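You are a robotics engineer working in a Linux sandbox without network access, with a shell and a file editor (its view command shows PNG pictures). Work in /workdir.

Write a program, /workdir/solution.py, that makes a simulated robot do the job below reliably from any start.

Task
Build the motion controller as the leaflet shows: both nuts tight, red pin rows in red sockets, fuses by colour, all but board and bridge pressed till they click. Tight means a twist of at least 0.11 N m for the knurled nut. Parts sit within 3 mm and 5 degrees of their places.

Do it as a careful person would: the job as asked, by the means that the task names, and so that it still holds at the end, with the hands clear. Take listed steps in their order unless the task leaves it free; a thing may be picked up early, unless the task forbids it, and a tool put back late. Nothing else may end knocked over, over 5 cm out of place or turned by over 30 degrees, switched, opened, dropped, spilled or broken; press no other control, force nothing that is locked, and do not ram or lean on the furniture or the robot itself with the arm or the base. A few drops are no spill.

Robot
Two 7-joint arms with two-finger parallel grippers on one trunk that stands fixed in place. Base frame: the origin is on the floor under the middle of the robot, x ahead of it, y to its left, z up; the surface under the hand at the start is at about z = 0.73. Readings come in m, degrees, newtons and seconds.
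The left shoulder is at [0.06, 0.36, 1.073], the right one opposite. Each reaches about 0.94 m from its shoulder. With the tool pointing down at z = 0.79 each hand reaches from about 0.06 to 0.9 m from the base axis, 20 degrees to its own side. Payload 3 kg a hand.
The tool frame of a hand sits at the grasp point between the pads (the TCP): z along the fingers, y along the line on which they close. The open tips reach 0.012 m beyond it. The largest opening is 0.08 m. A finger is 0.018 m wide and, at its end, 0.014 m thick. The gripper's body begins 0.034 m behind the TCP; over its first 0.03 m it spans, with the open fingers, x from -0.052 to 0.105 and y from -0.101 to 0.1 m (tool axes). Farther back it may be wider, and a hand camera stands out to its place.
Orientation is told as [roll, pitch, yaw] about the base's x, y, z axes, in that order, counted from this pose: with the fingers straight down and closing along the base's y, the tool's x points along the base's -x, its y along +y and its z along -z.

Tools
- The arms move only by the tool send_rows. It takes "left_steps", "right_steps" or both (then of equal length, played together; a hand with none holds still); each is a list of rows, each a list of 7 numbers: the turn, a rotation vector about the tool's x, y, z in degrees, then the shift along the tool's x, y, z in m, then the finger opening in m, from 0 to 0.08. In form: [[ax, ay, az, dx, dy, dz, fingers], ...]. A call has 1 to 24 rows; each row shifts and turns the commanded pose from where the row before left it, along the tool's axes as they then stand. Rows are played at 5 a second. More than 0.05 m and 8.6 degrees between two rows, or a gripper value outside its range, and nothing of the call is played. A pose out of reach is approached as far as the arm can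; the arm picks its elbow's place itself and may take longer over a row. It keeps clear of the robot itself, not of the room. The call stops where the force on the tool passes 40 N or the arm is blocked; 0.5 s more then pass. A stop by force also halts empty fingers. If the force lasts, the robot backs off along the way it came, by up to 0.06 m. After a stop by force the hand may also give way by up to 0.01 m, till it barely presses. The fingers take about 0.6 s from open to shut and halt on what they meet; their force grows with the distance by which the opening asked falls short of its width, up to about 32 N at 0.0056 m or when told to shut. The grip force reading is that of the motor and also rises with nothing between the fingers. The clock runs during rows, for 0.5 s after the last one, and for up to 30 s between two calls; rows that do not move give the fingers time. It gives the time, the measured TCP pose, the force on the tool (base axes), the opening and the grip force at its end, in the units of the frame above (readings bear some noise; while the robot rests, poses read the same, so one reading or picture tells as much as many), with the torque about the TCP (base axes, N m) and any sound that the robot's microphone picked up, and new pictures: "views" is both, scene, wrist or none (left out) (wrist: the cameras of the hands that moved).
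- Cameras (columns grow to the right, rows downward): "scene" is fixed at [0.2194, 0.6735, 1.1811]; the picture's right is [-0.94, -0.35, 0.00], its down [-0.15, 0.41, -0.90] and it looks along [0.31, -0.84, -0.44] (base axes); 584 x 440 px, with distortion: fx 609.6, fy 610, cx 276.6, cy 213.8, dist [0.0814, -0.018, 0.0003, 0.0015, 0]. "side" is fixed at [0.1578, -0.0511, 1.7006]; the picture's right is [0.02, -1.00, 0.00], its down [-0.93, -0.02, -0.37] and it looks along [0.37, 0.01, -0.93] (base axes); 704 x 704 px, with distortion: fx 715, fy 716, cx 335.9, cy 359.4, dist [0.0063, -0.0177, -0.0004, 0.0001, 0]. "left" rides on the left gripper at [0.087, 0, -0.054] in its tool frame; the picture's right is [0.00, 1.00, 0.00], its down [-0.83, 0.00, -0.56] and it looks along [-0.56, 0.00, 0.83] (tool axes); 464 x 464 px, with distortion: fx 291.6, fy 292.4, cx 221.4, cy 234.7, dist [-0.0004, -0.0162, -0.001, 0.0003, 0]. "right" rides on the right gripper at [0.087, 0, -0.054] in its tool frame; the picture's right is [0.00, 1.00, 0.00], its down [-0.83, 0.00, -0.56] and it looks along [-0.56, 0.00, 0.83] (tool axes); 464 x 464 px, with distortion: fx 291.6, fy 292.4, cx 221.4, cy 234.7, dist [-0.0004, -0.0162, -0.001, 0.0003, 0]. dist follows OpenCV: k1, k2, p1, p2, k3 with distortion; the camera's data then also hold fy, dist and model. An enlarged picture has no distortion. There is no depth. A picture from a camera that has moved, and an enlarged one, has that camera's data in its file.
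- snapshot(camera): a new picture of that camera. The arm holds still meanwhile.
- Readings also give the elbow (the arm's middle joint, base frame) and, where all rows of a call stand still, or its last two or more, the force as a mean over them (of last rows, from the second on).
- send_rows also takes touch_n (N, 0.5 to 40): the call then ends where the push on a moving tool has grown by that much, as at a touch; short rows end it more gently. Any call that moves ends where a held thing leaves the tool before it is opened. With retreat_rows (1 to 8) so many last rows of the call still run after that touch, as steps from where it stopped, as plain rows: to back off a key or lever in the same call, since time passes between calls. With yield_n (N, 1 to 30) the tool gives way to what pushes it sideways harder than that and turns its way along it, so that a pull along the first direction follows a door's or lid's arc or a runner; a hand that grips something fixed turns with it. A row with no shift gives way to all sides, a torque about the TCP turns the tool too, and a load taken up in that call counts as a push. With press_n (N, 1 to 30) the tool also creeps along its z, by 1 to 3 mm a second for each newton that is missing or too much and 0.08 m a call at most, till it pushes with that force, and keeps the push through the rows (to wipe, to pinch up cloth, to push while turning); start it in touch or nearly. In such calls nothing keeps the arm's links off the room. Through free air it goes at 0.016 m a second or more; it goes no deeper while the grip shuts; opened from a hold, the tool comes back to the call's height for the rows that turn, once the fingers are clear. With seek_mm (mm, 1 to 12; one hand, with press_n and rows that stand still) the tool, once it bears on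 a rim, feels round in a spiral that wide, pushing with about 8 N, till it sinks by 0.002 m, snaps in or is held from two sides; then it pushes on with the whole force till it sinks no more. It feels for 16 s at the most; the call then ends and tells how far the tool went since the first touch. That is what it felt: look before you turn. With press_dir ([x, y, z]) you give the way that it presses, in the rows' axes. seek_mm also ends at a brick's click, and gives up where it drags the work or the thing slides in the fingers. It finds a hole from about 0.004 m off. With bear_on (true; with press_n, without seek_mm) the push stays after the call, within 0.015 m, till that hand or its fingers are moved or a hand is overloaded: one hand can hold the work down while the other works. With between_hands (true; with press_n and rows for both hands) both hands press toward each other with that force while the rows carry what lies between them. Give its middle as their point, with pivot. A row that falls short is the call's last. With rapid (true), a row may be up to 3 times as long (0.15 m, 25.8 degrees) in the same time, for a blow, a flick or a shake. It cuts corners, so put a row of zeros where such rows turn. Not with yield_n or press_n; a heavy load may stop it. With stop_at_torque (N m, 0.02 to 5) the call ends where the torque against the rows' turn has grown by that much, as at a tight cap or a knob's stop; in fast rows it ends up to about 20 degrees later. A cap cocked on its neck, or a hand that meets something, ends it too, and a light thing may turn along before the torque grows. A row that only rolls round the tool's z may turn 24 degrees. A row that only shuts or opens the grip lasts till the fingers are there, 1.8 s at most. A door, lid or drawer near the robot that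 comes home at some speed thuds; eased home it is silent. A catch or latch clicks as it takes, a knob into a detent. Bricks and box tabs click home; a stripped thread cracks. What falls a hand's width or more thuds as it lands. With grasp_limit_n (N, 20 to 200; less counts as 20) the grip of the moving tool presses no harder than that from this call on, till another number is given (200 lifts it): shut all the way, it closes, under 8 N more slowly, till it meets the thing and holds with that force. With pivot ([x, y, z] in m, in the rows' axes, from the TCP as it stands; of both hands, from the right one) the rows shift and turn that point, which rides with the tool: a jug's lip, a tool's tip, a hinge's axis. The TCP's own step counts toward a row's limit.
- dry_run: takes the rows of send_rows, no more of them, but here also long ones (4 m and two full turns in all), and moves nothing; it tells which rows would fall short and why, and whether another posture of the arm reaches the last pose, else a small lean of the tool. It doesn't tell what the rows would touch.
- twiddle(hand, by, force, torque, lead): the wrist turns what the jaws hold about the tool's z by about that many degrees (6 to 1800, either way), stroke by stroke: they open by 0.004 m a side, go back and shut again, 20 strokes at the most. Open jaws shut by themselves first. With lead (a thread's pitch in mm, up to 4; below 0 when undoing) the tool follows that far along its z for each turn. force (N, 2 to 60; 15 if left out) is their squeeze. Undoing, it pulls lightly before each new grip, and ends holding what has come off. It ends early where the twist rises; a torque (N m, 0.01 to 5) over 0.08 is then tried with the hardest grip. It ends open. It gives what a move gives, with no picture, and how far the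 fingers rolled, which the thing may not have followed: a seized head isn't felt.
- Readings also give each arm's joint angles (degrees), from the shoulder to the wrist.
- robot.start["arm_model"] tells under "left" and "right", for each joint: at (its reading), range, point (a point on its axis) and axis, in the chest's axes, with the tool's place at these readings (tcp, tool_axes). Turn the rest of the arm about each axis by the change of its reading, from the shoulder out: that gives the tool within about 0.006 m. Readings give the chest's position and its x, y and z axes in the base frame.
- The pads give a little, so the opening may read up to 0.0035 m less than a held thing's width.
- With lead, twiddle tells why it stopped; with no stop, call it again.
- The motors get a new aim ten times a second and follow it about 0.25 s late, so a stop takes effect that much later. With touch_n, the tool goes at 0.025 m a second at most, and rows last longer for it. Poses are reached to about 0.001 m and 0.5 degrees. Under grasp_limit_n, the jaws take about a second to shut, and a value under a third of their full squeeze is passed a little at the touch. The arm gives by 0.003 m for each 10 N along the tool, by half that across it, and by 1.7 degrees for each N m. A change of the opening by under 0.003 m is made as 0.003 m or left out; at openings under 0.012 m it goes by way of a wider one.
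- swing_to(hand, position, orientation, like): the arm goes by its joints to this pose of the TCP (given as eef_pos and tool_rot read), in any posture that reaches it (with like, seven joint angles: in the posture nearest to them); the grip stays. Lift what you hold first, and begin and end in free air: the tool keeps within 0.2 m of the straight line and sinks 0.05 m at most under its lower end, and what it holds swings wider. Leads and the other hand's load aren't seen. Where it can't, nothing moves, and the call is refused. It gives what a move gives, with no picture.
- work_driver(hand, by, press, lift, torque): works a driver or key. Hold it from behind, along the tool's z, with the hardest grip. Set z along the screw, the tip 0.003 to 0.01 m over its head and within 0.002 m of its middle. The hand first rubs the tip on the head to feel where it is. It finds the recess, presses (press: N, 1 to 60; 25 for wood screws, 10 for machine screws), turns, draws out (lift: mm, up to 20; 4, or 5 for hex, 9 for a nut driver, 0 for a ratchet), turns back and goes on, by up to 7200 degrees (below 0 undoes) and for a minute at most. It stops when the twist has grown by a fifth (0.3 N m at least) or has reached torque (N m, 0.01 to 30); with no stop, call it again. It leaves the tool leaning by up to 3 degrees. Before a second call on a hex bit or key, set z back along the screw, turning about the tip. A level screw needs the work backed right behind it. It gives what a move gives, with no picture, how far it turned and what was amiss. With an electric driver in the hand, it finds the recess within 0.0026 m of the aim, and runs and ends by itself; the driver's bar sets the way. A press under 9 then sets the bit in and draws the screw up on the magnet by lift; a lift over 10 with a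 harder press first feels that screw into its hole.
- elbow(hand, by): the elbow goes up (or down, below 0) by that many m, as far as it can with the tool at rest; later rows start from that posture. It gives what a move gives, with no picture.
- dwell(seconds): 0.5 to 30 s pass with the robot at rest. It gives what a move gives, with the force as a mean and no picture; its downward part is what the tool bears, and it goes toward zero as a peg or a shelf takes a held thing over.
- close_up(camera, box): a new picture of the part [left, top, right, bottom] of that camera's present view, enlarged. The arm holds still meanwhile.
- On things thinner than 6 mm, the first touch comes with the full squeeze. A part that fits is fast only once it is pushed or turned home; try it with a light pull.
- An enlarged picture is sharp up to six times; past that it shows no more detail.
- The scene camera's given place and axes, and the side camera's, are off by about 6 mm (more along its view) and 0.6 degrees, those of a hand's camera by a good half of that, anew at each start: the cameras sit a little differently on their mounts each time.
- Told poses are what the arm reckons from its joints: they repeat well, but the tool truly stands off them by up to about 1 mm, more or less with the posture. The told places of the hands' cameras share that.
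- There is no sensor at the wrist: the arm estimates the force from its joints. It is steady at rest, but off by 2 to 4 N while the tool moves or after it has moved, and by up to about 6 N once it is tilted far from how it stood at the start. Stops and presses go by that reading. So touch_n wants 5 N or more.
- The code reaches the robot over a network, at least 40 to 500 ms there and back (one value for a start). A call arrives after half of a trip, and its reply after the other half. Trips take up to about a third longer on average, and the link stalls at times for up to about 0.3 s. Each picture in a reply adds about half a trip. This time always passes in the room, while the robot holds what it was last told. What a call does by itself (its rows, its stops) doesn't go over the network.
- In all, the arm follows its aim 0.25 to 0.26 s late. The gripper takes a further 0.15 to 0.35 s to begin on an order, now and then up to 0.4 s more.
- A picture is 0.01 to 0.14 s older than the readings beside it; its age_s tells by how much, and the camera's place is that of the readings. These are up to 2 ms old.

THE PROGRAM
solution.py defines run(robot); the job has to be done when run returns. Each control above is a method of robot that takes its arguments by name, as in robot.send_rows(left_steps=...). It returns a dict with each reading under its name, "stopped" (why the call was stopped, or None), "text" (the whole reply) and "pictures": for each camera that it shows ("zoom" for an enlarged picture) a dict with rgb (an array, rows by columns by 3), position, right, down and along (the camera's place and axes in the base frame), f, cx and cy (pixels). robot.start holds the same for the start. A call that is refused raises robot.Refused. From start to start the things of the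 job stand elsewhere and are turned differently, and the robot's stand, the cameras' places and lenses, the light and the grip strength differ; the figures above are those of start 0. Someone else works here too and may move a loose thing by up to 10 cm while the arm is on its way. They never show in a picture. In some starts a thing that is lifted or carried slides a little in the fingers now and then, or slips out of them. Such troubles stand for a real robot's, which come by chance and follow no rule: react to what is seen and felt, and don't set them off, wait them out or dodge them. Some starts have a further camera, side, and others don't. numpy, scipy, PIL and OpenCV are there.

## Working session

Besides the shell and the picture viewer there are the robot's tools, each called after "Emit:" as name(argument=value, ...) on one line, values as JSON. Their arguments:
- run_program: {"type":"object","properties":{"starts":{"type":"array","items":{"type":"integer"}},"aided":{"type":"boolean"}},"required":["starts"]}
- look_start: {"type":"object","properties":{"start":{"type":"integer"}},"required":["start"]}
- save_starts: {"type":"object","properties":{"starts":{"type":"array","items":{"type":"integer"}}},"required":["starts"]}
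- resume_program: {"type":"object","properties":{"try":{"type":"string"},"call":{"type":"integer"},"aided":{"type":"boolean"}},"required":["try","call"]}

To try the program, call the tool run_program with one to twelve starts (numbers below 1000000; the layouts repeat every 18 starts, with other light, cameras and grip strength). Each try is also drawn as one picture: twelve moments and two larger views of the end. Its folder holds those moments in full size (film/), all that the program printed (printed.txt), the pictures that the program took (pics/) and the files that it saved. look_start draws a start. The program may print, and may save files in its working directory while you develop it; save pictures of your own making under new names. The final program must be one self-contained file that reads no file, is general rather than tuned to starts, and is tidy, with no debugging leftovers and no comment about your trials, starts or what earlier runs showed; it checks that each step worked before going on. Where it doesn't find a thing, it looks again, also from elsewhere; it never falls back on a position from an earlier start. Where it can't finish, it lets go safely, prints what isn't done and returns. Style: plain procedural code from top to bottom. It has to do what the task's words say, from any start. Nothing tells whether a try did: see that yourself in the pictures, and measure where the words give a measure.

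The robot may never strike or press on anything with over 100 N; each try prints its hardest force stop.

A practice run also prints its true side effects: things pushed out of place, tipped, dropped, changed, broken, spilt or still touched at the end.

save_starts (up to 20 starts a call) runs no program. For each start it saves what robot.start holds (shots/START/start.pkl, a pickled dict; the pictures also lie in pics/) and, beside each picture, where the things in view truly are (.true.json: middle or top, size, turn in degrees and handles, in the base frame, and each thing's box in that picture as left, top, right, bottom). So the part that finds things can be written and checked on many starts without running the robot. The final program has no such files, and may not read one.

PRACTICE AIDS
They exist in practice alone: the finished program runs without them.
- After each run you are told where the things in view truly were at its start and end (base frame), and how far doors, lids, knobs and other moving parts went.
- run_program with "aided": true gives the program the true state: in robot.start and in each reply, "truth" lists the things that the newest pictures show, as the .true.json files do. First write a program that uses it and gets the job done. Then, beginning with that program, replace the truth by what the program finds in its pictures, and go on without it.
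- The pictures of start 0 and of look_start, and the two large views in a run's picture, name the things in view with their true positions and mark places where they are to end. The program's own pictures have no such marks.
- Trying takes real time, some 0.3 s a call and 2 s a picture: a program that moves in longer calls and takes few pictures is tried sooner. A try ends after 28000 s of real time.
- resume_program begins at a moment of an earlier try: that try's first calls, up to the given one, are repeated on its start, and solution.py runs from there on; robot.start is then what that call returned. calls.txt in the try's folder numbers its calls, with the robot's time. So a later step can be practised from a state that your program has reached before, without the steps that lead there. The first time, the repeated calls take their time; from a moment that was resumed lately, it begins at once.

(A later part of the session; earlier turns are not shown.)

View /workdir/v/sides1.jpg

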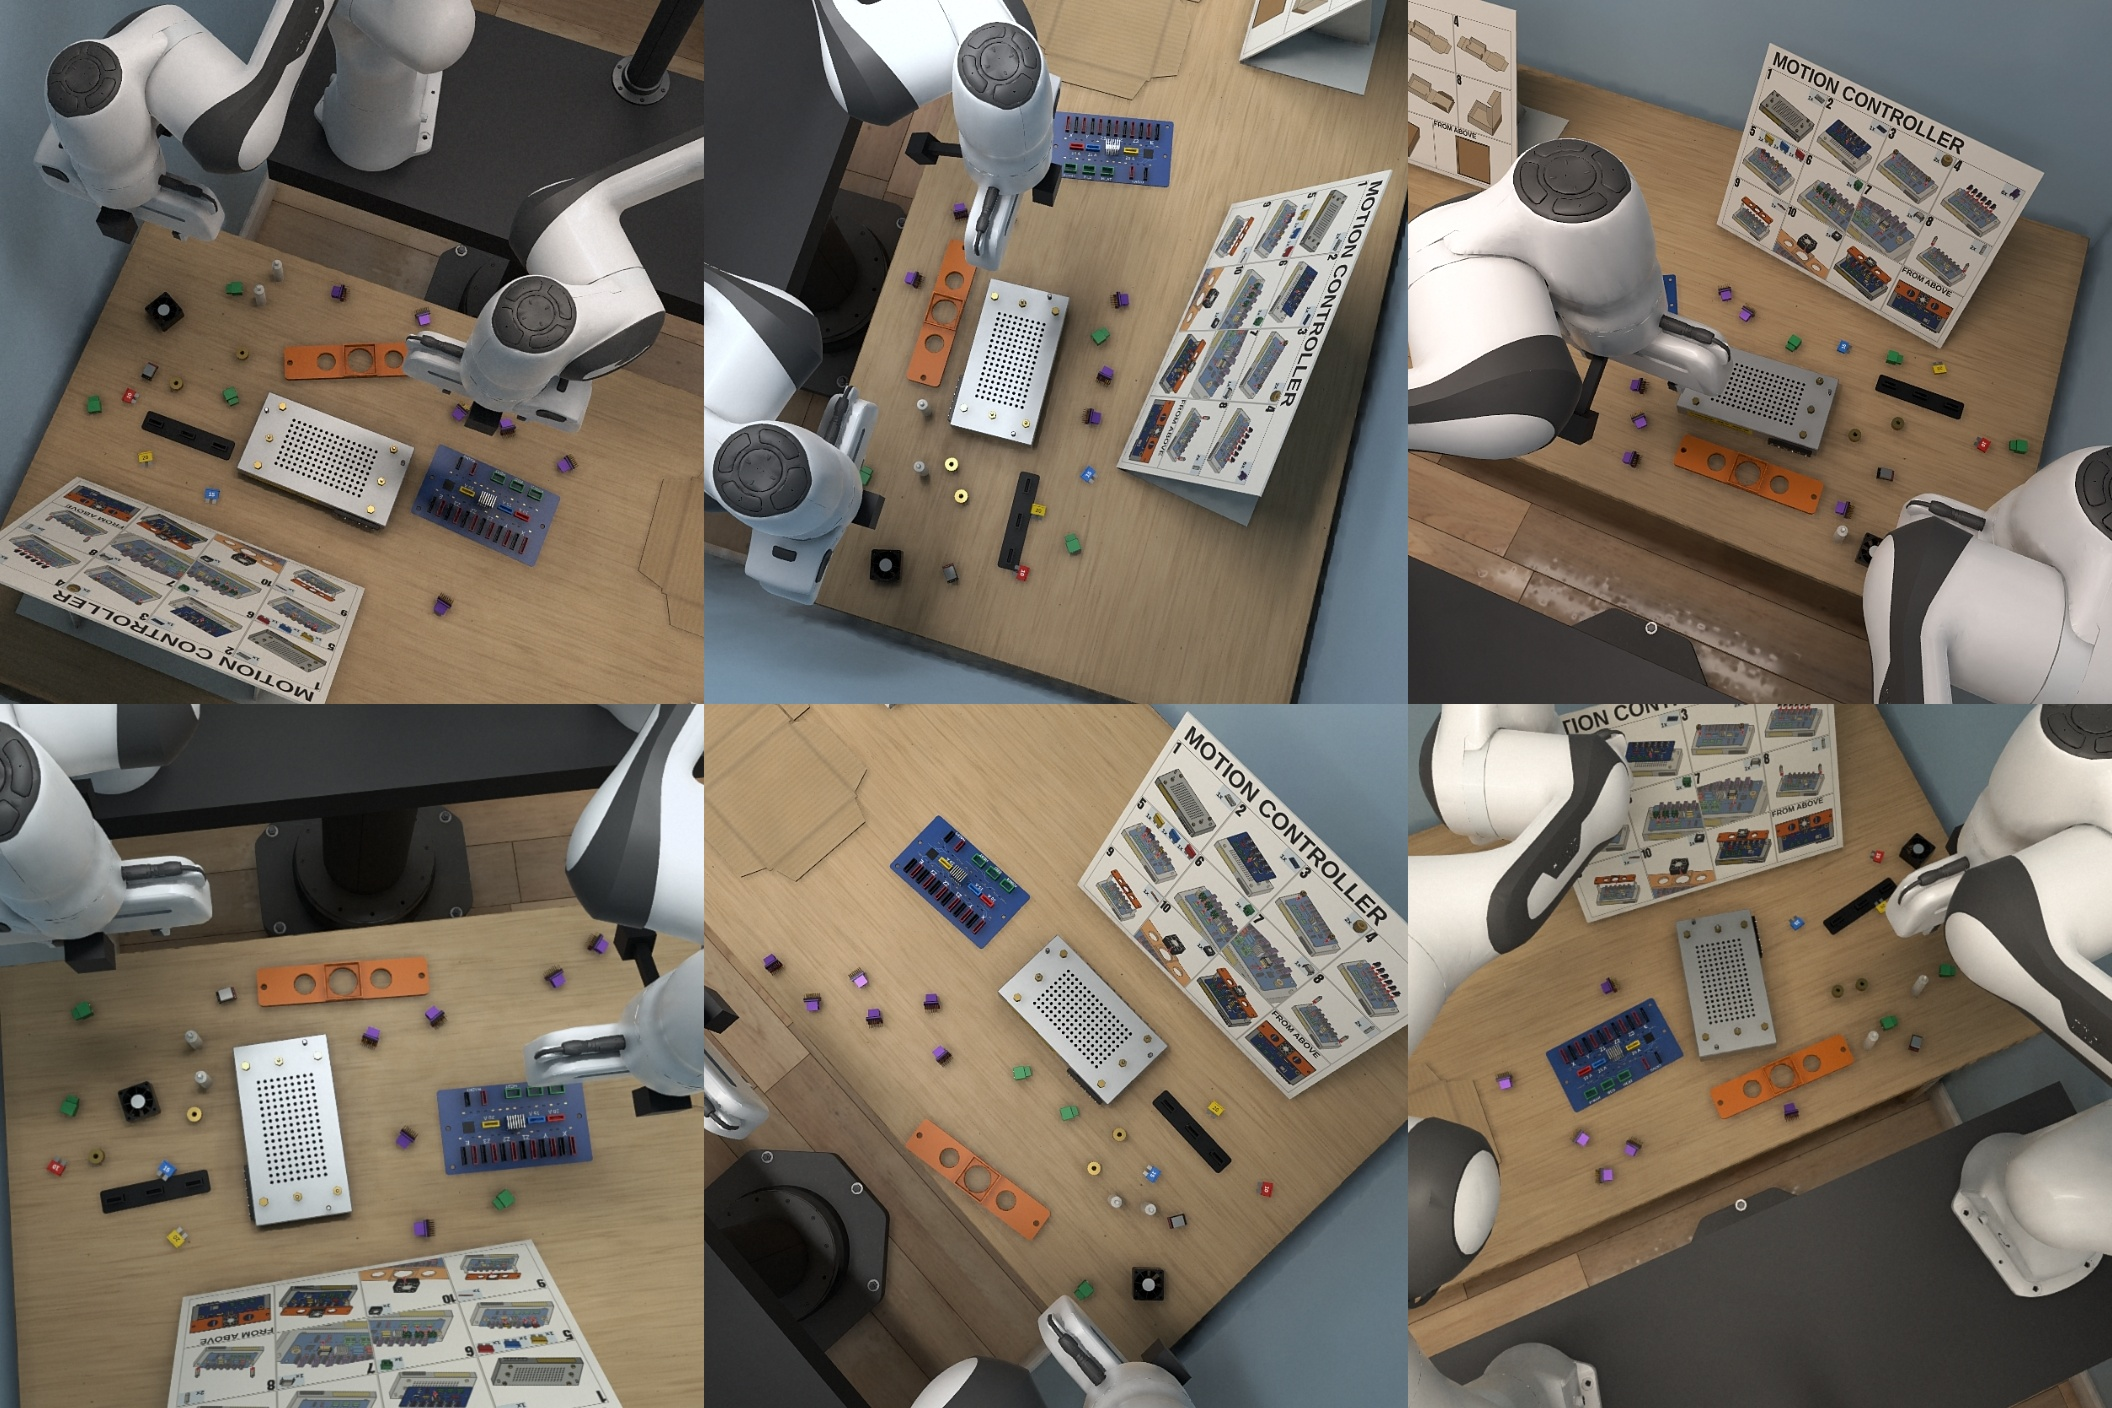

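View /workdir/v/sides2.jpg

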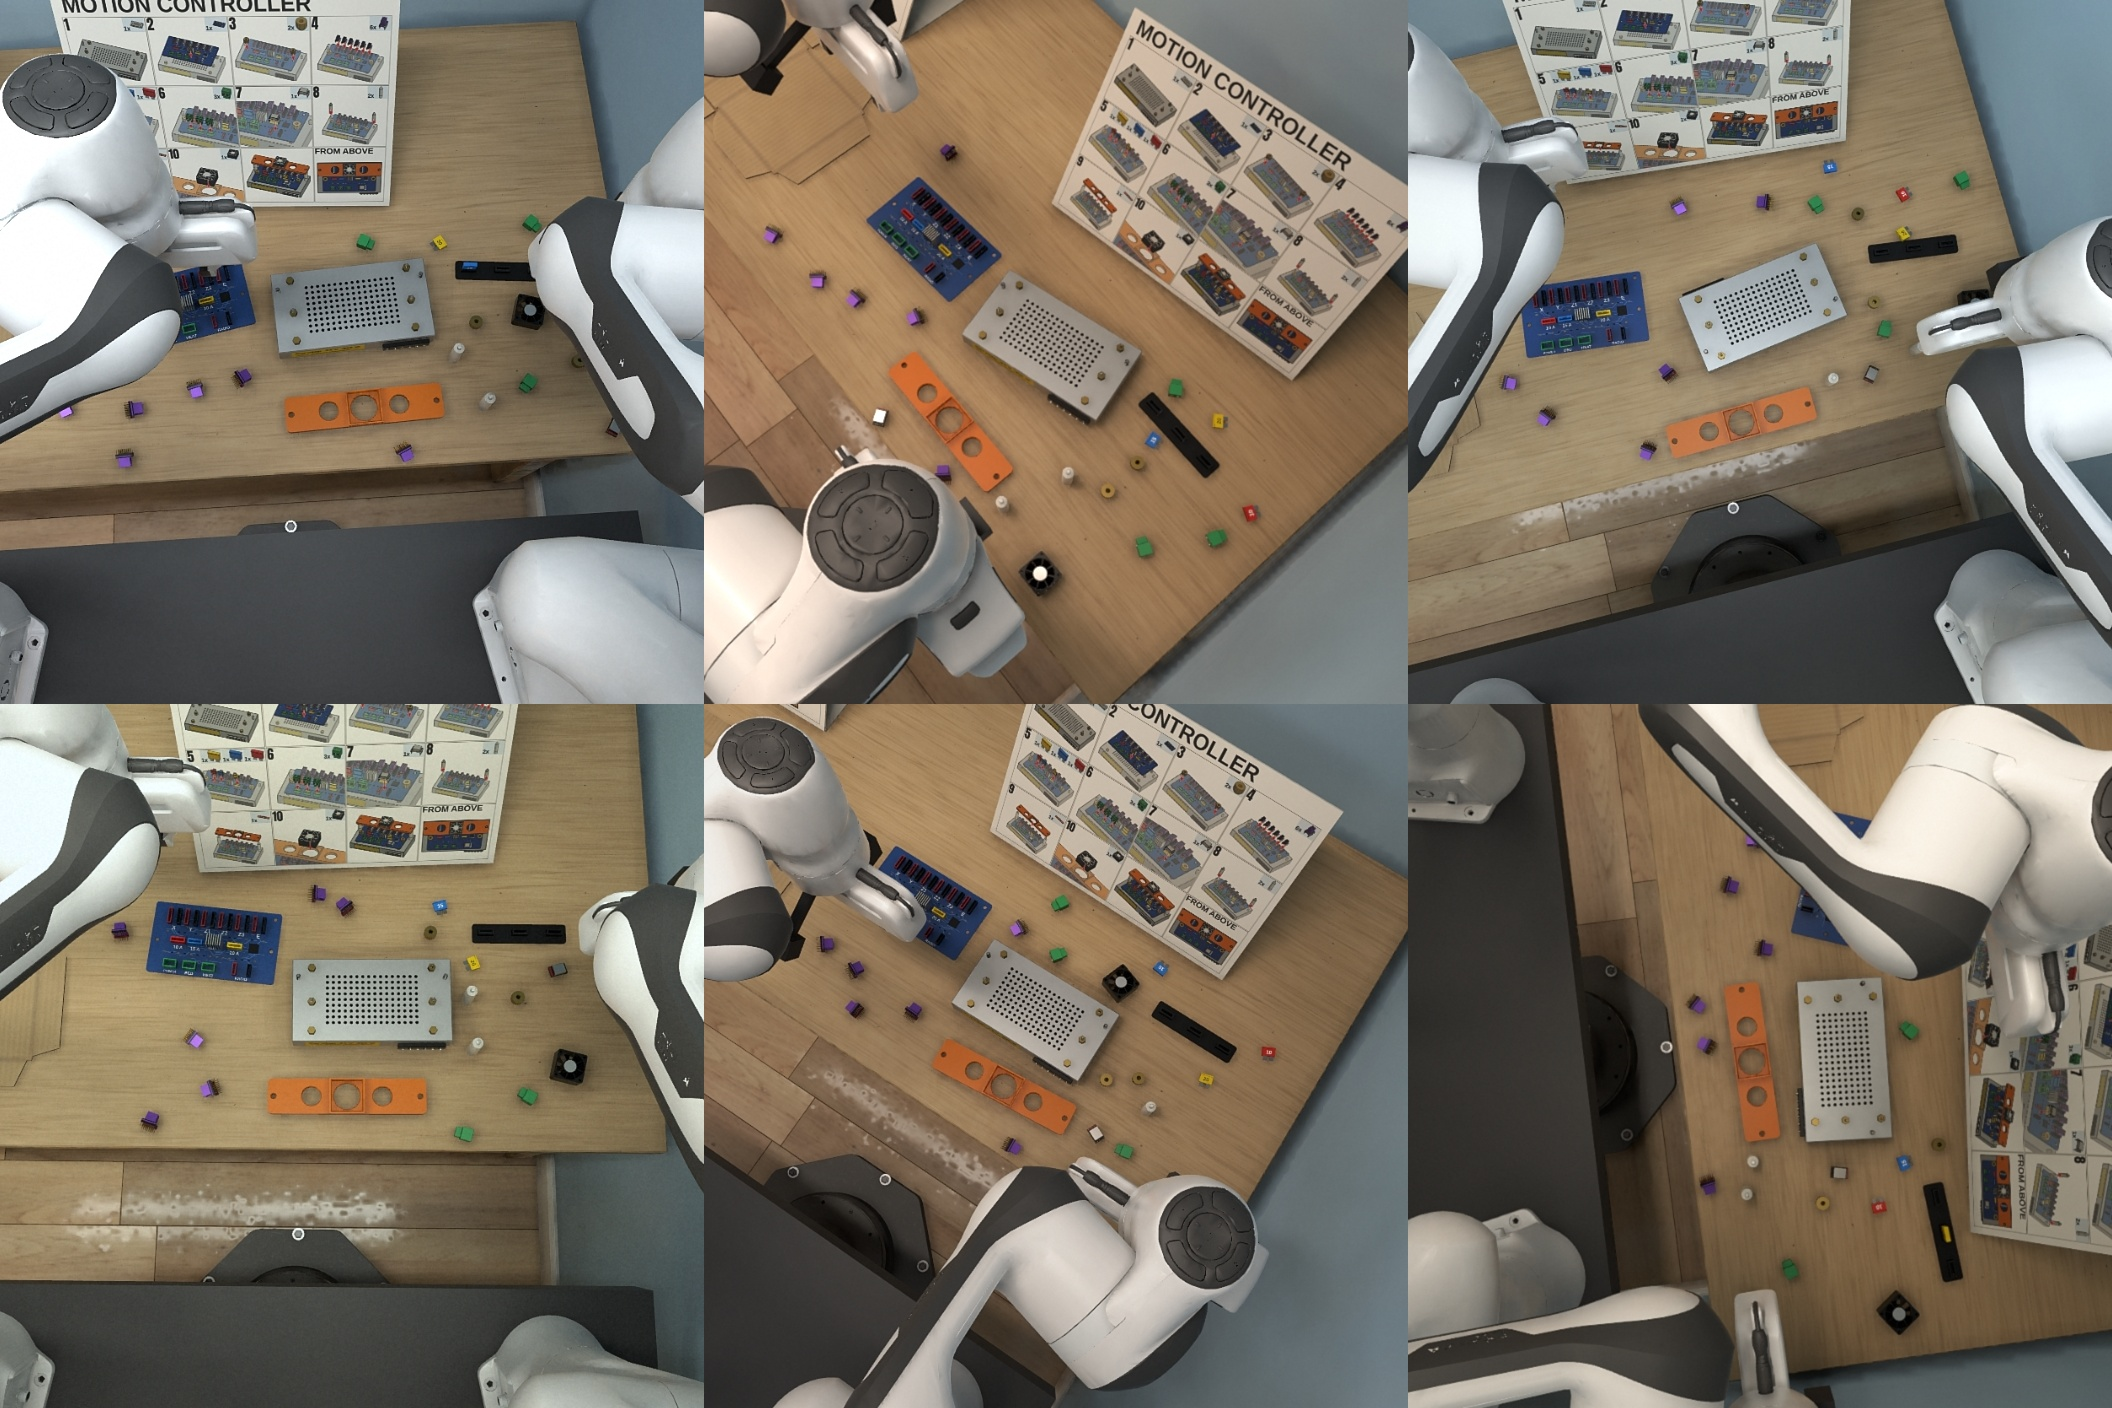

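```bash
cd /workdir; cat > truth.py <<'EOF'
import json,glob
def things(s):
    out=[]
    for f in sorted(glob.glob(f'/workdir/shots/{s}/pics/*.true.json')):
        for t in json.load(open(f))['things']:
            if not any(o['name']==t['name'] and o['centre']==t['centre'] for o in out): out.append(t)
    return out
if __name__=='__main__':
    for s in range(18):
        T=things(s)
        print(s,' | '.join(f"{t['name'].split()[0][:5]} {t['centre'][0]:.2f},{t['centre'][1]:.2f} y{t['yaw']:.0f} t{t['tilt']}" for t in sorted(T,key=lambda t:t['name'])))
    print({(t['name'],tuple(t['size'])) for s in range(18) for t in things(s)})
EOF
python3 truth.py
```

```text
0 contr 0.60,0.10 y-70 t0 | fan 0.38,-0.11 y91 t0 | fifte 0.62,-0.21 y50 t88 | power 0.50,-0.13 y-90 t0 | radio 0.39,-0.35 y6 t0 | stepp 0.44,0.12 y-56 t103 | stepp 0.57,0.26 y-10 t103 | stepp 0.47,0.24 y-176 t103 | stepp 0.38,0.20 y-178 t103 | stepp 0.42,0.06 y23 t103 | stepp 0.39,0.16 y66 t103 | ten 0.58,-0.39 y-101 t88 | termi 0.49,-0.27 y58 t90 | termi 0.67,-0.12 y108 t90 | termi 0.61,-0.09 y-112 t90 | twent 0.67,-0.33 y-89 t0
1 contr 0.55,0.06 y-90 t0 | fan 0.37,-0.06 y95 t0 | fifte 0.60,-0.17 y-179 t88 | power 0.51,-0.20 y-87 t0 | radio 0.33,-0.44 y65 t0 | stepp 0.46,0.20 y-124 t103 | stepp 0.33,0.17 y102 t103 | stepp 0.41,0.08 y179 t103 | stepp 0.45,0.00 y157 t103 | stepp 0.64,-0.02 y-2 t103 | stepp 0.64,-0.24 y170 t103 | ten 0.64,-0.44 y113 t88 | termi 0.60,-0.10 y-17 t90 | termi 0.49,-0.40 y-133 t90 | termi 0.37,-0.29 y124 t90 | twent 0.59,-0.43 y6 t88
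2 contr 0.59,0.11 y80 t0 | fan 0.37,-0.17 y-92 t0 | fifte 0.55,-0.30 y-86 t88 | power 0.52,-0.09 y-179 t0 | radio 0.51,-0.48 y-34 t0 | stepp 0.38,0.18 y-35 t103 | stepp 0.38,0.08 y-102 t103 | stepp 0.46,0.12 y115 t103 | stepp 0.43,0.05 y175 t103 | stepp 0.34,-0.03 y-41 t103 | stepp 0.37,0.24 y-39 t103 | ten 0.55,-0.46 y136 t88 | termi 0.65,-0.24 y92 t90 | termi 0.45,-0.47 y-34 t90 | termi 0.47,-0.37 y-9 t90 | twent 0.66,-0.32 y-11 t88
3 contr 0.61,0.08 y-103 t0 | fan 0.38,-0.12 y-87 t0 | fifte 0.57,-0.32 y-100 t88 | power 0.56,-0.14 y-17 t0 | radio 0.35,-0.34 y84 t0 | stepp 0.45,0.06 y119 t103 | stepp 0.45,0.28 y-82 t103 | stepp 0.38,0.22 y-97 t103 | stepp 0.49,0.14 y-149 t103 | stepp 0.50,0.25 y-74 t103 | stepp 0.45,0.19 y-44 t103 | ten 0.68,-0.45 y62 t88 | termi 0.78,-0.42 y-70 t90 | termi 0.52,-0.34 y-51 t90 | termi 0.39,-0.26 y-138 t90 | twent 0.71,-0.36 y-25 t88
4 contr 0.49,0.11 y-87 t0 | fan 0.33,-0.13 y-90 t0 | fifte 0.59,-0.30 y175 t88 | power 0.49,-0.12 y134 t0 | radio 0.40,-0.43 y-130 t0 | stepp 0.36,0.19 y-139 t103 | stepp 0.27,-0.07 y144 t103 | stepp 0.66,0.10 y64 t103 | stepp 0.30,0.06 y-173 t103 | stepp 0.39,0.03 y177 t103 | stepp 0.59,0.03 y-169 t103 | ten 0.61,-0.42 y-140 t88 | termi 0.27,-0.21 y140 t90 | termi 0.47,-0.47 y-42 t90 | termi 0.30,-0.43 y121 t90 | twent 0.55,-0.38 y-16 t84
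5 contr 0.51,0.19 y26 t0 | fan 0.32,-0.05 y-97 t0 | fifte 0.57,-0.23 y-114 t88 | power 0.46,-0.11 y-94 t0 | radio 0.40,-0.50 y178 t0 | stepp 0.51,0.05 y94 t103 | stepp 0.35,0.12 y30 t103 | stepp 0.28,0.11 y-175 t103 | stepp 0.39,0.04 y-45 t103 | stepp 0.60,0.04 y113 t103 | stepp 0.60,-0.05 y122 t103 | ten 0.54,-0.46 y101 t88 | termi 0.30,-0.22 y-148 t90 | termi 0.58,-0.15 y83 t90 | termi 0.46,-0.49 y86 t90 | twent 0.47,-0.26 y137 t88
6 contr 0.54,-0.02 y-94 t0 | fan 0.41,-0.25 y113 t0 | fifte 0.66,-0.38 y-77 t88 | power 0.57,-0.25 y89 t0 | radio 0.53,-0.53 y-5 t0 | stepp 0.69,-0.04 y-12 t103 | stepp 0.43,-0.03 y-147 t103 | stepp 0.45,0.07 y-41 t103 | stepp 0.43,-0.10 y-24 t103 | stepp 0.32,-0.19 y35 t103 | stepp 0.33,-0.31 y-83 t103 | ten 0.57,-0.54 y-3 t88 | termi 0.60,-0.58 y119 t90 | termi 0.52,-0.40 y-45 t90 | termi 0.37,-0.46 y-157 t90 | twent 0.65,-0.48 y-58 t88
7 contr 0.55,0.16 y11 t0 | fan 0.39,-0.15 y-89 t0 | fifte 0.65,-0.31 y-112 t88 | power 0.50,-0.19 y-88 t0 | radio 0.51,-0.49 y-53 t0 | stepp 0.43,0.01 y159 t103 | stepp 0.63,-0.23 y5 t103 | stepp 0.33,-0.12 y178 t103 | stepp 0.36,0.00 y118 t103 | stepp 0.62,-0.06 y22 t103 | stepp 0.63,-0.17 y80 t103 | ten 0.60,-0.46 y89 t97 | termi 0.61,-0.12 y-37 t90 | termi 0.65,-0.41 y36 t90 | termi 0.35,-0.40 y-11 t90 | twent 0.59,-0.38 y-175 t88
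8 contr 0.62,0.14 y-63 t0 | fan 0.44,-0.14 y-89 t0 | fifte 0.68,-0.21 y177 t88 | power 0.55,-0.12 y-87 t0 | radio 0.51,-0.33 y99 t0 | stepp 0.51,0.06 y102 t103 | stepp 0.46,0.04 y-132 t103 | stepp 0.40,0.02 y96 t103 | stepp 0.68,-0.05 y164 t103 | stepp 0.70,-0.00 y-144 t103 | stepp 0.44,-0.29 y93 t103 | ten 0.61,-0.44 y-12 t88 | termi 0.69,-0.29 y-176 t90 | termi 0.62,-0.49 y12 t90 | termi 0.66,-0.13 y76 t90 | twent 0.70,-0.35 y-60 t88
9 contr 0.61,0.09 y-91 t0 | fan 0.41,-0.10 y-92 t0 | fifte 0.62,-0.34 y-131 t97 | power 0.59,-0.18 y2 t0 | radio 0.41,-0.24 y-79 t0 | stepp 0.43,0.17 y26 t103 | stepp 0.72,-0.03 y-92 t103 | stepp 0.47,0.01 y-147 t103 | stepp 0.61,-0.04 y-43 t103 | stepp 0.48,-0.07 y153 t103 | stepp 0.40,0.23 y51 t103 | ten 0.60,-0.47 y55 t88 | termi 0.70,0.06 y-149 t90 | termi 0.53,-0.45 y65 t90 | termi 0.41,-0.42 y-161 t90 | twent 0.70,-0.33 y39 t88
10 contr 0.75,0.14 y95 t0 | fan 0.49,-0.19 y101 t0 | fifte 0.67,-0.34 y12 t88 | power 0.73,-0.13 y-89 t0 | radio 0.65,-0.41 y-28 t0 | stepp 0.53,0.07 y54 t103 | stepp 0.60,0.03 y51 t103 | stepp 0.56,-0.03 y88 t103 | stepp 0.48,0.15 y-129 t103 | stepp 0.55,0.13 y-97 t103 | stepp 0.47,0.22 y82 t103 | ten 0.76,-0.46 y35 t88 | termi 0.49,-0.40 y91 t90 | termi 0.64,-0.21 y-116 t90 | termi 0.63,-0.12 y-121 t90 | twent 0.79,-0.34 y99 t88
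11 contr 0.46,0.09 y-84 t0 | fan 0.33,-0.13 y-90 t0 | fifte 0.55,-0.24 y-75 t88 | power 0.49,-0.11 y-13 t0 | radio 0.30,-0.33 y-42 t0 | stepp 0.56,0.06 y91 t103 | stepp 0.32,0.11 y129 t103 | stepp 0.28,-0.12 y-9 t103 | stepp 0.30,0.17 y-108 t103 | stepp 0.36,0.18 y-145 t103 | stepp 0.48,0.25 y172 t103 | ten 0.60,-0.41 y-44 t88 | termi 0.38,-0.42 y153 t90 | termi 0.37,-0.47 y73 t90 | termi 0.34,-0.31 y177 t90 | twent 0.52,-0.38 y-78 t97
12 contr 0.49,0.09 y-79 t0 | fan 0.32,-0.15 y-88 t0 | fifte 0.51,-0.31 y-95 t0 | power 0.46,-0.14 y-87 t0 | radio 0.27,-0.48 y-33 t0 | stepp 0.35,0.26 y-159 t103 | stepp 0.34,0.16 y-81 t103 | stepp 0.26,-0.20 y-154 t103 | stepp 0.27,0.17 y-178 t103 | stepp 0.37,0.02 y-60 t103 | stepp 0.36,0.08 y-166 t103 | ten 0.47,-0.47 y13 t88 | termi 0.56,-0.17 y153 t90 | termi 0.34,-0.37 y50 t90 | termi 0.58,-0.41 y135 t90 | twent 0.56,-0.27 y28 t88
13 contr 0.67,0.10 y-86 t0 | fan 0.53,-0.13 y-90 t0 | fifte 0.71,-0.33 y-165 t88 | power 0.69,-0.14 y-74 t0 | radio 0.46,-0.07 y-143 t0 | stepp 0.58,0.01 y163 t103 | stepp 0.47,-0.18 y52 t103 | stepp 0.53,0.09 y-174 t103 | stepp 0.51,0.15 y-130 t103 | stepp 0.78,0.19 y96 t103 | stepp 0.50,0.25 y-159 t103 | ten 0.75,-0.47 y-115 t88 | termi 0.69,-0.47 y-108 t90 | termi 0.79,-0.29 y-50 t90 | termi 0.61,-0.42 y-24 t90 | twent 0.80,-0.36 y-137 t88
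14 contr 0.60,0.12 y-95 t0 | fan 0.39,-0.07 y-88 t0 | fifte 0.73,-0.29 y-93 t88 | power 0.54,-0.14 y98 t0 | radio 0.41,-0.27 y-40 t0 | stepp 0.52,0.24 y-115 t103 | stepp 0.46,0.20 y131 t103 | stepp 0.38,0.07 y144 t103 | stepp 0.69,-0.18 y69 t103 | stepp 0.72,-0.06 y-166 t103 | stepp 0.48,0.02 y26 t103 | ten 0.66,-0.39 y-164 t88 | termi 0.67,-0.26 y108 t90 | termi 0.66,-0.47 y102 t90 | termi 0.47,-0.31 y-119 t90 | twent 0.60,-0.37 y-162 t80
15 contr 0.63,0.09 y-96 t0 | fan 0.41,-0.10 y-90 t0 | fifte 0.68,-0.23 y104 t88 | power 0.54,-0.13 y-89 t0 | radio 0.59,-0.39 y-74 t0 | stepp 0.64,0.22 y6 t103 | stepp 0.37,0.16 y-18 t103 | stepp 0.42,0.09 y111 t103 | stepp 0.68,-0.10 y41 t103 | stepp 0.49,0.11 y-126 t103 | stepp 0.70,-0.06 y-90 t103 | ten 0.64,-0.45 y-96 t88 | termi 0.55,-0.48 y-106 t90 | termi 0.36,-0.26 y-15 t90 | termi 0.41,-0.34 y-32 t90 | twent 0.60,-0.27 y21 t88
16 contr 0.65,0.06 y-90 t0 | fan 0.47,-0.20 y-85 t0 | fifte 0.75,-0.30 y-97 t88 | power 0.59,-0.18 y-89 t0 | radio 0.49,-0.35 y-114 t0 | stepp 0.45,0.04 y87 t103 | stepp 0.41,-0.26 y-86 t103 | stepp 0.51,0.14 y-50 t103 | stepp 0.69,-0.09 y151 t103 | stepp 0.50,0.08 y-25 t103 | stepp 0.49,-0.03 y-2 t103 | ten 0.73,-0.50 y116 t88 | termi 0.75,-0.12 y61 t90 | termi 0.69,-0.16 y-126 t90 | termi 0.49,-0.40 y12 t90 | twent 0.64,-0.44 y106 t88
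17 contr 0.55,0.13 y-111 t0 | fan 0.39,-0.11 y-89 t0 | fifte 0.58,-0.27 y-79 t88 | power 0.51,-0.12 y-94 t0 | radio 0.49,-0.27 y168 t0 | stepp 0.42,0.04 y-17 t103 | stepp 0.39,0.14 y-22 t103 | stepp 0.33,-0.08 y146 t103 | stepp 0.43,0.20 y172 t103 | stepp 0.32,-0.02 y-44 t103 | stepp 0.31,-0.27 y-80 t103 | ten 0.53,-0.32 y4 t88 | termi 0.61,-0.10 y40 t90 | termi 0.40,-0.39 y17 t90 | termi 0.34,-0.42 y-68 t90 | twent 0.61,-0.37 y-86 t0
{('control board', (0.18, 0.104, 0.024)), ('twenty amp fuse', (0.019, 0.006, 0.02)), ('power supply', (0.215, 0.121, 0.05)), ('radio module', (0.023, 0.015, 0.016)), ('fan bridge', (0.214, 0.048, 0.013)), ('fifteen amp fuse', (0.019, 0.006, 0.02)), ('terminal block', (0.017, 0.013, 0.023)), ('stepper driver', (0.016, 0.02, 0.024)), ('ten amp fuse', (0.019, 0.006, 0.02))}
```

```bash
cd /workdir; cat > solution.py <<'EOF'
import numpy as np, cv2, pickle
from scipy.spatial.transform import Rotation as Rot
R0=np.diag([-1.,1,-1])
S={}
def note(r):
    S['r']=r
    return r
def pose(h):
    r=S['r']
    return np.array(r[h+'_eef_pos']), Rot.from_euler('xyz',r[h+'_tool_rot'],degrees=True).as_matrix()@R0
def down(yaw,pitch=0):
    return Rot.from_euler('xyz',[0,pitch,yaw],degrees=True).as_matrix()@R0
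def move(robot,h,p,R,g=0.08,**k):
    p0,Ra=pose(h)
    rv=Rot.from_matrix(Ra.T@R).as_rotvec()
    n=int(max(1,np.ceil(np.linalg.norm(p-p0)/0.04),np.ceil(np.degrees(np.linalg.norm(rv))/8)))
    rows=[]
    for i in range(n):
        Ri=Ra@Rot.from_rotvec(rv*i/n).as_matrix()
        rows.append(list(np.degrees(rv/n))+list(Ri.T@(p-p0)/n)+[g])
    for i in range(0,n,24):
        r=note(robot.send_rows(**{h+'_steps':rows[i:i+24]},**k))
    p1,R1=pose(h)
    print('move',h,np.round(p,4),'err',np.round((p1-p)*1000,1),np.round(Rot.from_matrix(R1@R.T).as_rotvec(degrees=True),2),r['stopped'],r['time_s'])
    return r
def proj(c,P):
    d=np.array(P)-c['position']
    return np.array([c['f']*(d@c['right'])/(d@c['along'])+c['cx'],c['f']*(d@c['down'])/(d@c['along'])+c['cy']])
def zoom(robot,h,P,half):
    c=robot.snapshot(camera=h)['pictures'][h]
    u,v=proj(c,P)
    r=robot.close_up(camera=h,box=[int(u-half),int(v-half),int(u+half),int(v+half)])
    z=r['pictures']['zoom']
    print({k:(v if k!='rgb' else v.shape) for k,v in z.items()},u,v)
def look(robot,h,P,yaw,dist,pitch=0):
    R=down(yaw,pitch)
    cam=np.array(P)-R@np.array([-0.5623,0,0.8269])*dist
    move(robot,h,cam-R@np.array([0.087,0,-0.054]),R)
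def run(robot):
    note(robot.start)
    print(robot.start['truth'])
    r=move(robot,'right',np.array([0.45,-0.40,1.0]),down(0))
    print(r['text'])
    print(r.keys())
    move(robot,'left',np.array([0.45,0.3,1.0]),down(0))
    for box in ([300,70,465,170],[460,70,630,170],[300,135,465,260],[440,135,610,260],[505,195,590,260],[445,135,530,205]):
        r=robot.close_up(camera='side',box=box)
        print(r['text'],r['pictures']['zoom']['rgb'].shape)
    look(robot,'left',[0.603,0.095,0.74],20,0.16,34)
    zoom(robot,'left',[0.603,0.095,0.74],190)
    for P in ([0.59,0.14,0.74],[0.62,0.05,0.74]):
        zoom(robot,'left',P,100)
    look(robot,'left',[0.469,0.238,0.737],0,0.15)
    zoom(robot,'left',[0.469,0.238,0.737],40)
    look(robot,'left',[0.569,0.26,0.737],0,0.15)
    zoom(robot,'left',[0.569,0.26,0.737],40)
    look(robot,'left',[0.385,0.156,0.737],0,0.15)
    zoom(robot,'left',[0.385,0.156,0.737],40)
    look(robot,'left',[0.442,0.121,0.737],0,0.15)
    zoom(robot,'left',[0.442,0.121,0.737],40)
    move(robot,'left',np.array([0.45,0.3,1.0]),down(0))
    for P,half,d in (([0.503,-0.131,0.77],200,0.2),([0.383,-0.11,0.736],200,0.2),([0.61,-0.091,0.736],40,.17),([0.621,-0.211,0.733],40,.17),([0.488,-0.268,0.736],40,.17),([0.49,-0.305,0.736],40,.17),([0.42,-0.25,0.75],60,.17),([0.392,-0.346,0.738],40,.17),([0.52,-0.43,0.738],60,.17),([0.579,-0.39,0.733],40,.15),([0.665,-0.327,0.745],110,.17)):
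        look(robot,'right',P,0,d)
        zoom(robot,'right',P,half)
EOF
```

```text
(no output)
```

Emit:
run_program(starts=[0], aided=true)

```text
start 0: the program ran to its end; ended at 40 s after 61 calls; force stops 0; side effects: none; picture: runs/002_start0/film.png
truly, at the start (base frame, m): power supply middle [0.503, -0.131, 0.755], turned -90.0 degrees; control board middle [0.603, 0.095, 0.742], turned -70.0 degrees; fan bridge middle [0.383, -0.11, 0.736], turned 91.0 degrees; stepper driver middle [0.442, 0.121, 0.737], turned -56.0 degrees; stepper driver middle [0.569, 0.26, 0.737], turned -10.0 degrees; stepper driver middle [0.469, 0.238, 0.737], turned -176.0 degrees; stepper driver middle [0.38, 0.204, 0.737], turned -178.0 degrees; stepper driver middle [0.423, 0.058, 0.737], turned 23.0 degrees; stepper driver middle [0.385, 0.156, 0.737], turned 66.0 degrees; radio module middle [0.392, -0.346, 0.738], turned 6.0 degrees; ten amp fuse middle [0.579, -0.39, 0.733], turned -101.0 degrees; fifteen amp fuse middle [0.621, -0.211, 0.733], turned 50.0 degrees; twenty amp fuse middle [0.665, -0.327, 0.745], turned -89.0 degrees; terminal block middle [0.488, -0.268, 0.736], turned 58.0 degrees; terminal block middle [0.671, -0.121, 0.736], turned 108.0 degrees; terminal block middle [0.61, -0.091, 0.736], turned -112.0 degrees
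truly, at the end (base frame, m): power supply middle [0.503, -0.131, 0.755], turned -90.0 degrees; control board middle [0.603, 0.095, 0.742], turned -70.0 degrees; fan bridge middle [0.383, -0.11, 0.736], turned 91.0 degrees; stepper driver middle [0.442, 0.121, 0.737], turned -56.0 degrees; stepper driver middle [0.569, 0.26, 0.737], turned -10.0 degrees; stepper driver middle [0.469, 0.238, 0.737], turned -176.0 degrees; stepper driver middle [0.38, 0.204, 0.737], turned -178.0 degrees; stepper driver middle [0.423, 0.058, 0.737], turned 23.0 degrees; stepper driver middle [0.385, 0.156, 0.737], turned 66.0 degrees; radio module middle [0.392, -0.346, 0.738], turned 6.0 degrees; ten amp fuse middle [0.579, -0.39, 0.733], turned -101.0 degrees; fifteen amp fuse middle [0.621, -0.211, 0.733], turned 50.0 degrees; twenty amp fuse middle [0.665, -0.327, 0.745], turned -89.0 degrees; terminal block middle [0.488, -0.268, 0.736], turned 58.0 degrees; terminal block middle [0.671, -0.121, 0.736], turned 108.0 degrees; terminal block middle [0.61, -0.091, 0.736], turned -112.0 degrees
 array([ 8.263e-01, -5.000e-04,  5.632e-01]), 'along': array([ 0.5632,  0.0012, -0.8263]), 'f': 1690.9, 'cx': 234.4, 'cy': 259.0, 'age_s': 0.055, 'rgb': (464, 464, 3)} 221.05161757855083 230.6240170356059
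move right [ 0.4814 -0.305   0.8226] err [-0.4 -0.1 -0.1] [-0.2 -0.2 -0. ] None 31.1
{'position': array([ 0.3951, -0.3039,  0.8765]), 'right': array([ 0.    ,  1.    , -0.0071]), 'down': array([0.8249, 0.004 , 0.5653]), 'along': array([ 0.5654, -0.0059, -0.8249]), 'f': 1690.9, 'cx': 240.0, 'cy': 247.4, 'age_s': 0.035, 'rgb': (464, 464, 3)} 220.94670140032602 232.6637334358751
move right [ 0.4114 -0.25    0.8366] err [0.3 0.4 0.7] [ 0.   0.2 -0.1] None 32.6
{'position': array([ 0.3264, -0.2487,  0.8916]), 'right': array([ 0.0013,  1.    , -0.0018]), 'down': array([ 8.294e-01, -1.000e-04,  5.587e-01]), 'along': array([ 0.5587, -0.0021, -0.8294]), 'f': 1126.5, 'cx': 241.2, 'cy': 242.1, 'age_s': 0.032, 'rgb': (464, 464, 3)} 219.66772464051166 232.17770689845844
move right [ 0.3834 -0.346   0.8246] err [-0.3 -0.1 -0.8] [-0.1  0.1  0.2] None 34.1
{'position': array([ 0.2978, -0.3453,  0.8782]), 'right': array([-0.0026,  1.    , -0.0052]), 'down': array([0.8275, 0.005 , 0.5613]), 'along': array([ 0.5613, -0.0029, -0.8276]), 'f': 1690.9, 'cx': 234.4, 'cy': 241.5, 'age_s': 0.029, 'rgb': (464, 464, 3)} 221.33364635891556 233.77129068740118
move right [ 0.5114 -0.43    0.8246] err [-0.4 -0.6  0.5] [ 0.1 -0.1 -0.3] None 36.1
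{'position': array([ 0.4256, -0.4294,  0.8793]), 'right': array([ 0.0052,  1.    , -0.0013]), 'down': array([ 0.8247, -0.0035,  0.5655]), 'along': array([ 0.5655, -0.004 , -0.8247]), 'f': 1127.3, 'cx': 233.6, 'cy': 246.1, 'age_s': 0.028, 'rgb': (464, 464, 3)} 221.46513682978426 231.5150832838866
move right [ 0.5817 -0.39    0.803 ] err [-0.4 -0.8  0.3] [ 0.1 -0.1  0.1] None 38.4
{'position': array([ 0.4956, -0.3904,  0.8571]), 'right': array([-0.0016,  1.    , -0.0012]), 'down': array([0.8255, 0.0019, 0.5644]), 'along': array([ 0.5644, -0.    , -0.8255]), 'f': 1690.9, 'cx': 228.4, 'cy': 247.4, 'age_s': 0.042, 'rgb': (464, 464, 3)} 222.20184397464718 232.49129283227262
move right [ 0.6564 -0.327   0.8316] err [0.1 0.3 0.1] [-0.1 -0.   0.1] None 39.9
{'position': array([ 0.5702, -0.3256,  0.886 ]), 'right': array([-0.0028,  1.    , -0.0015]), 'down': array([0.8253, 0.0032, 0.5648]), 'along': array([ 5.648e-01,  3.000e-04, -8.253e-01]), 'f': 613.7, 'cx': 239.2, 'cy': 237.2, 'age_s': 0.038, 'rgb': (464, 464, 3)} 218.49225105592208 232.52170542927985
```

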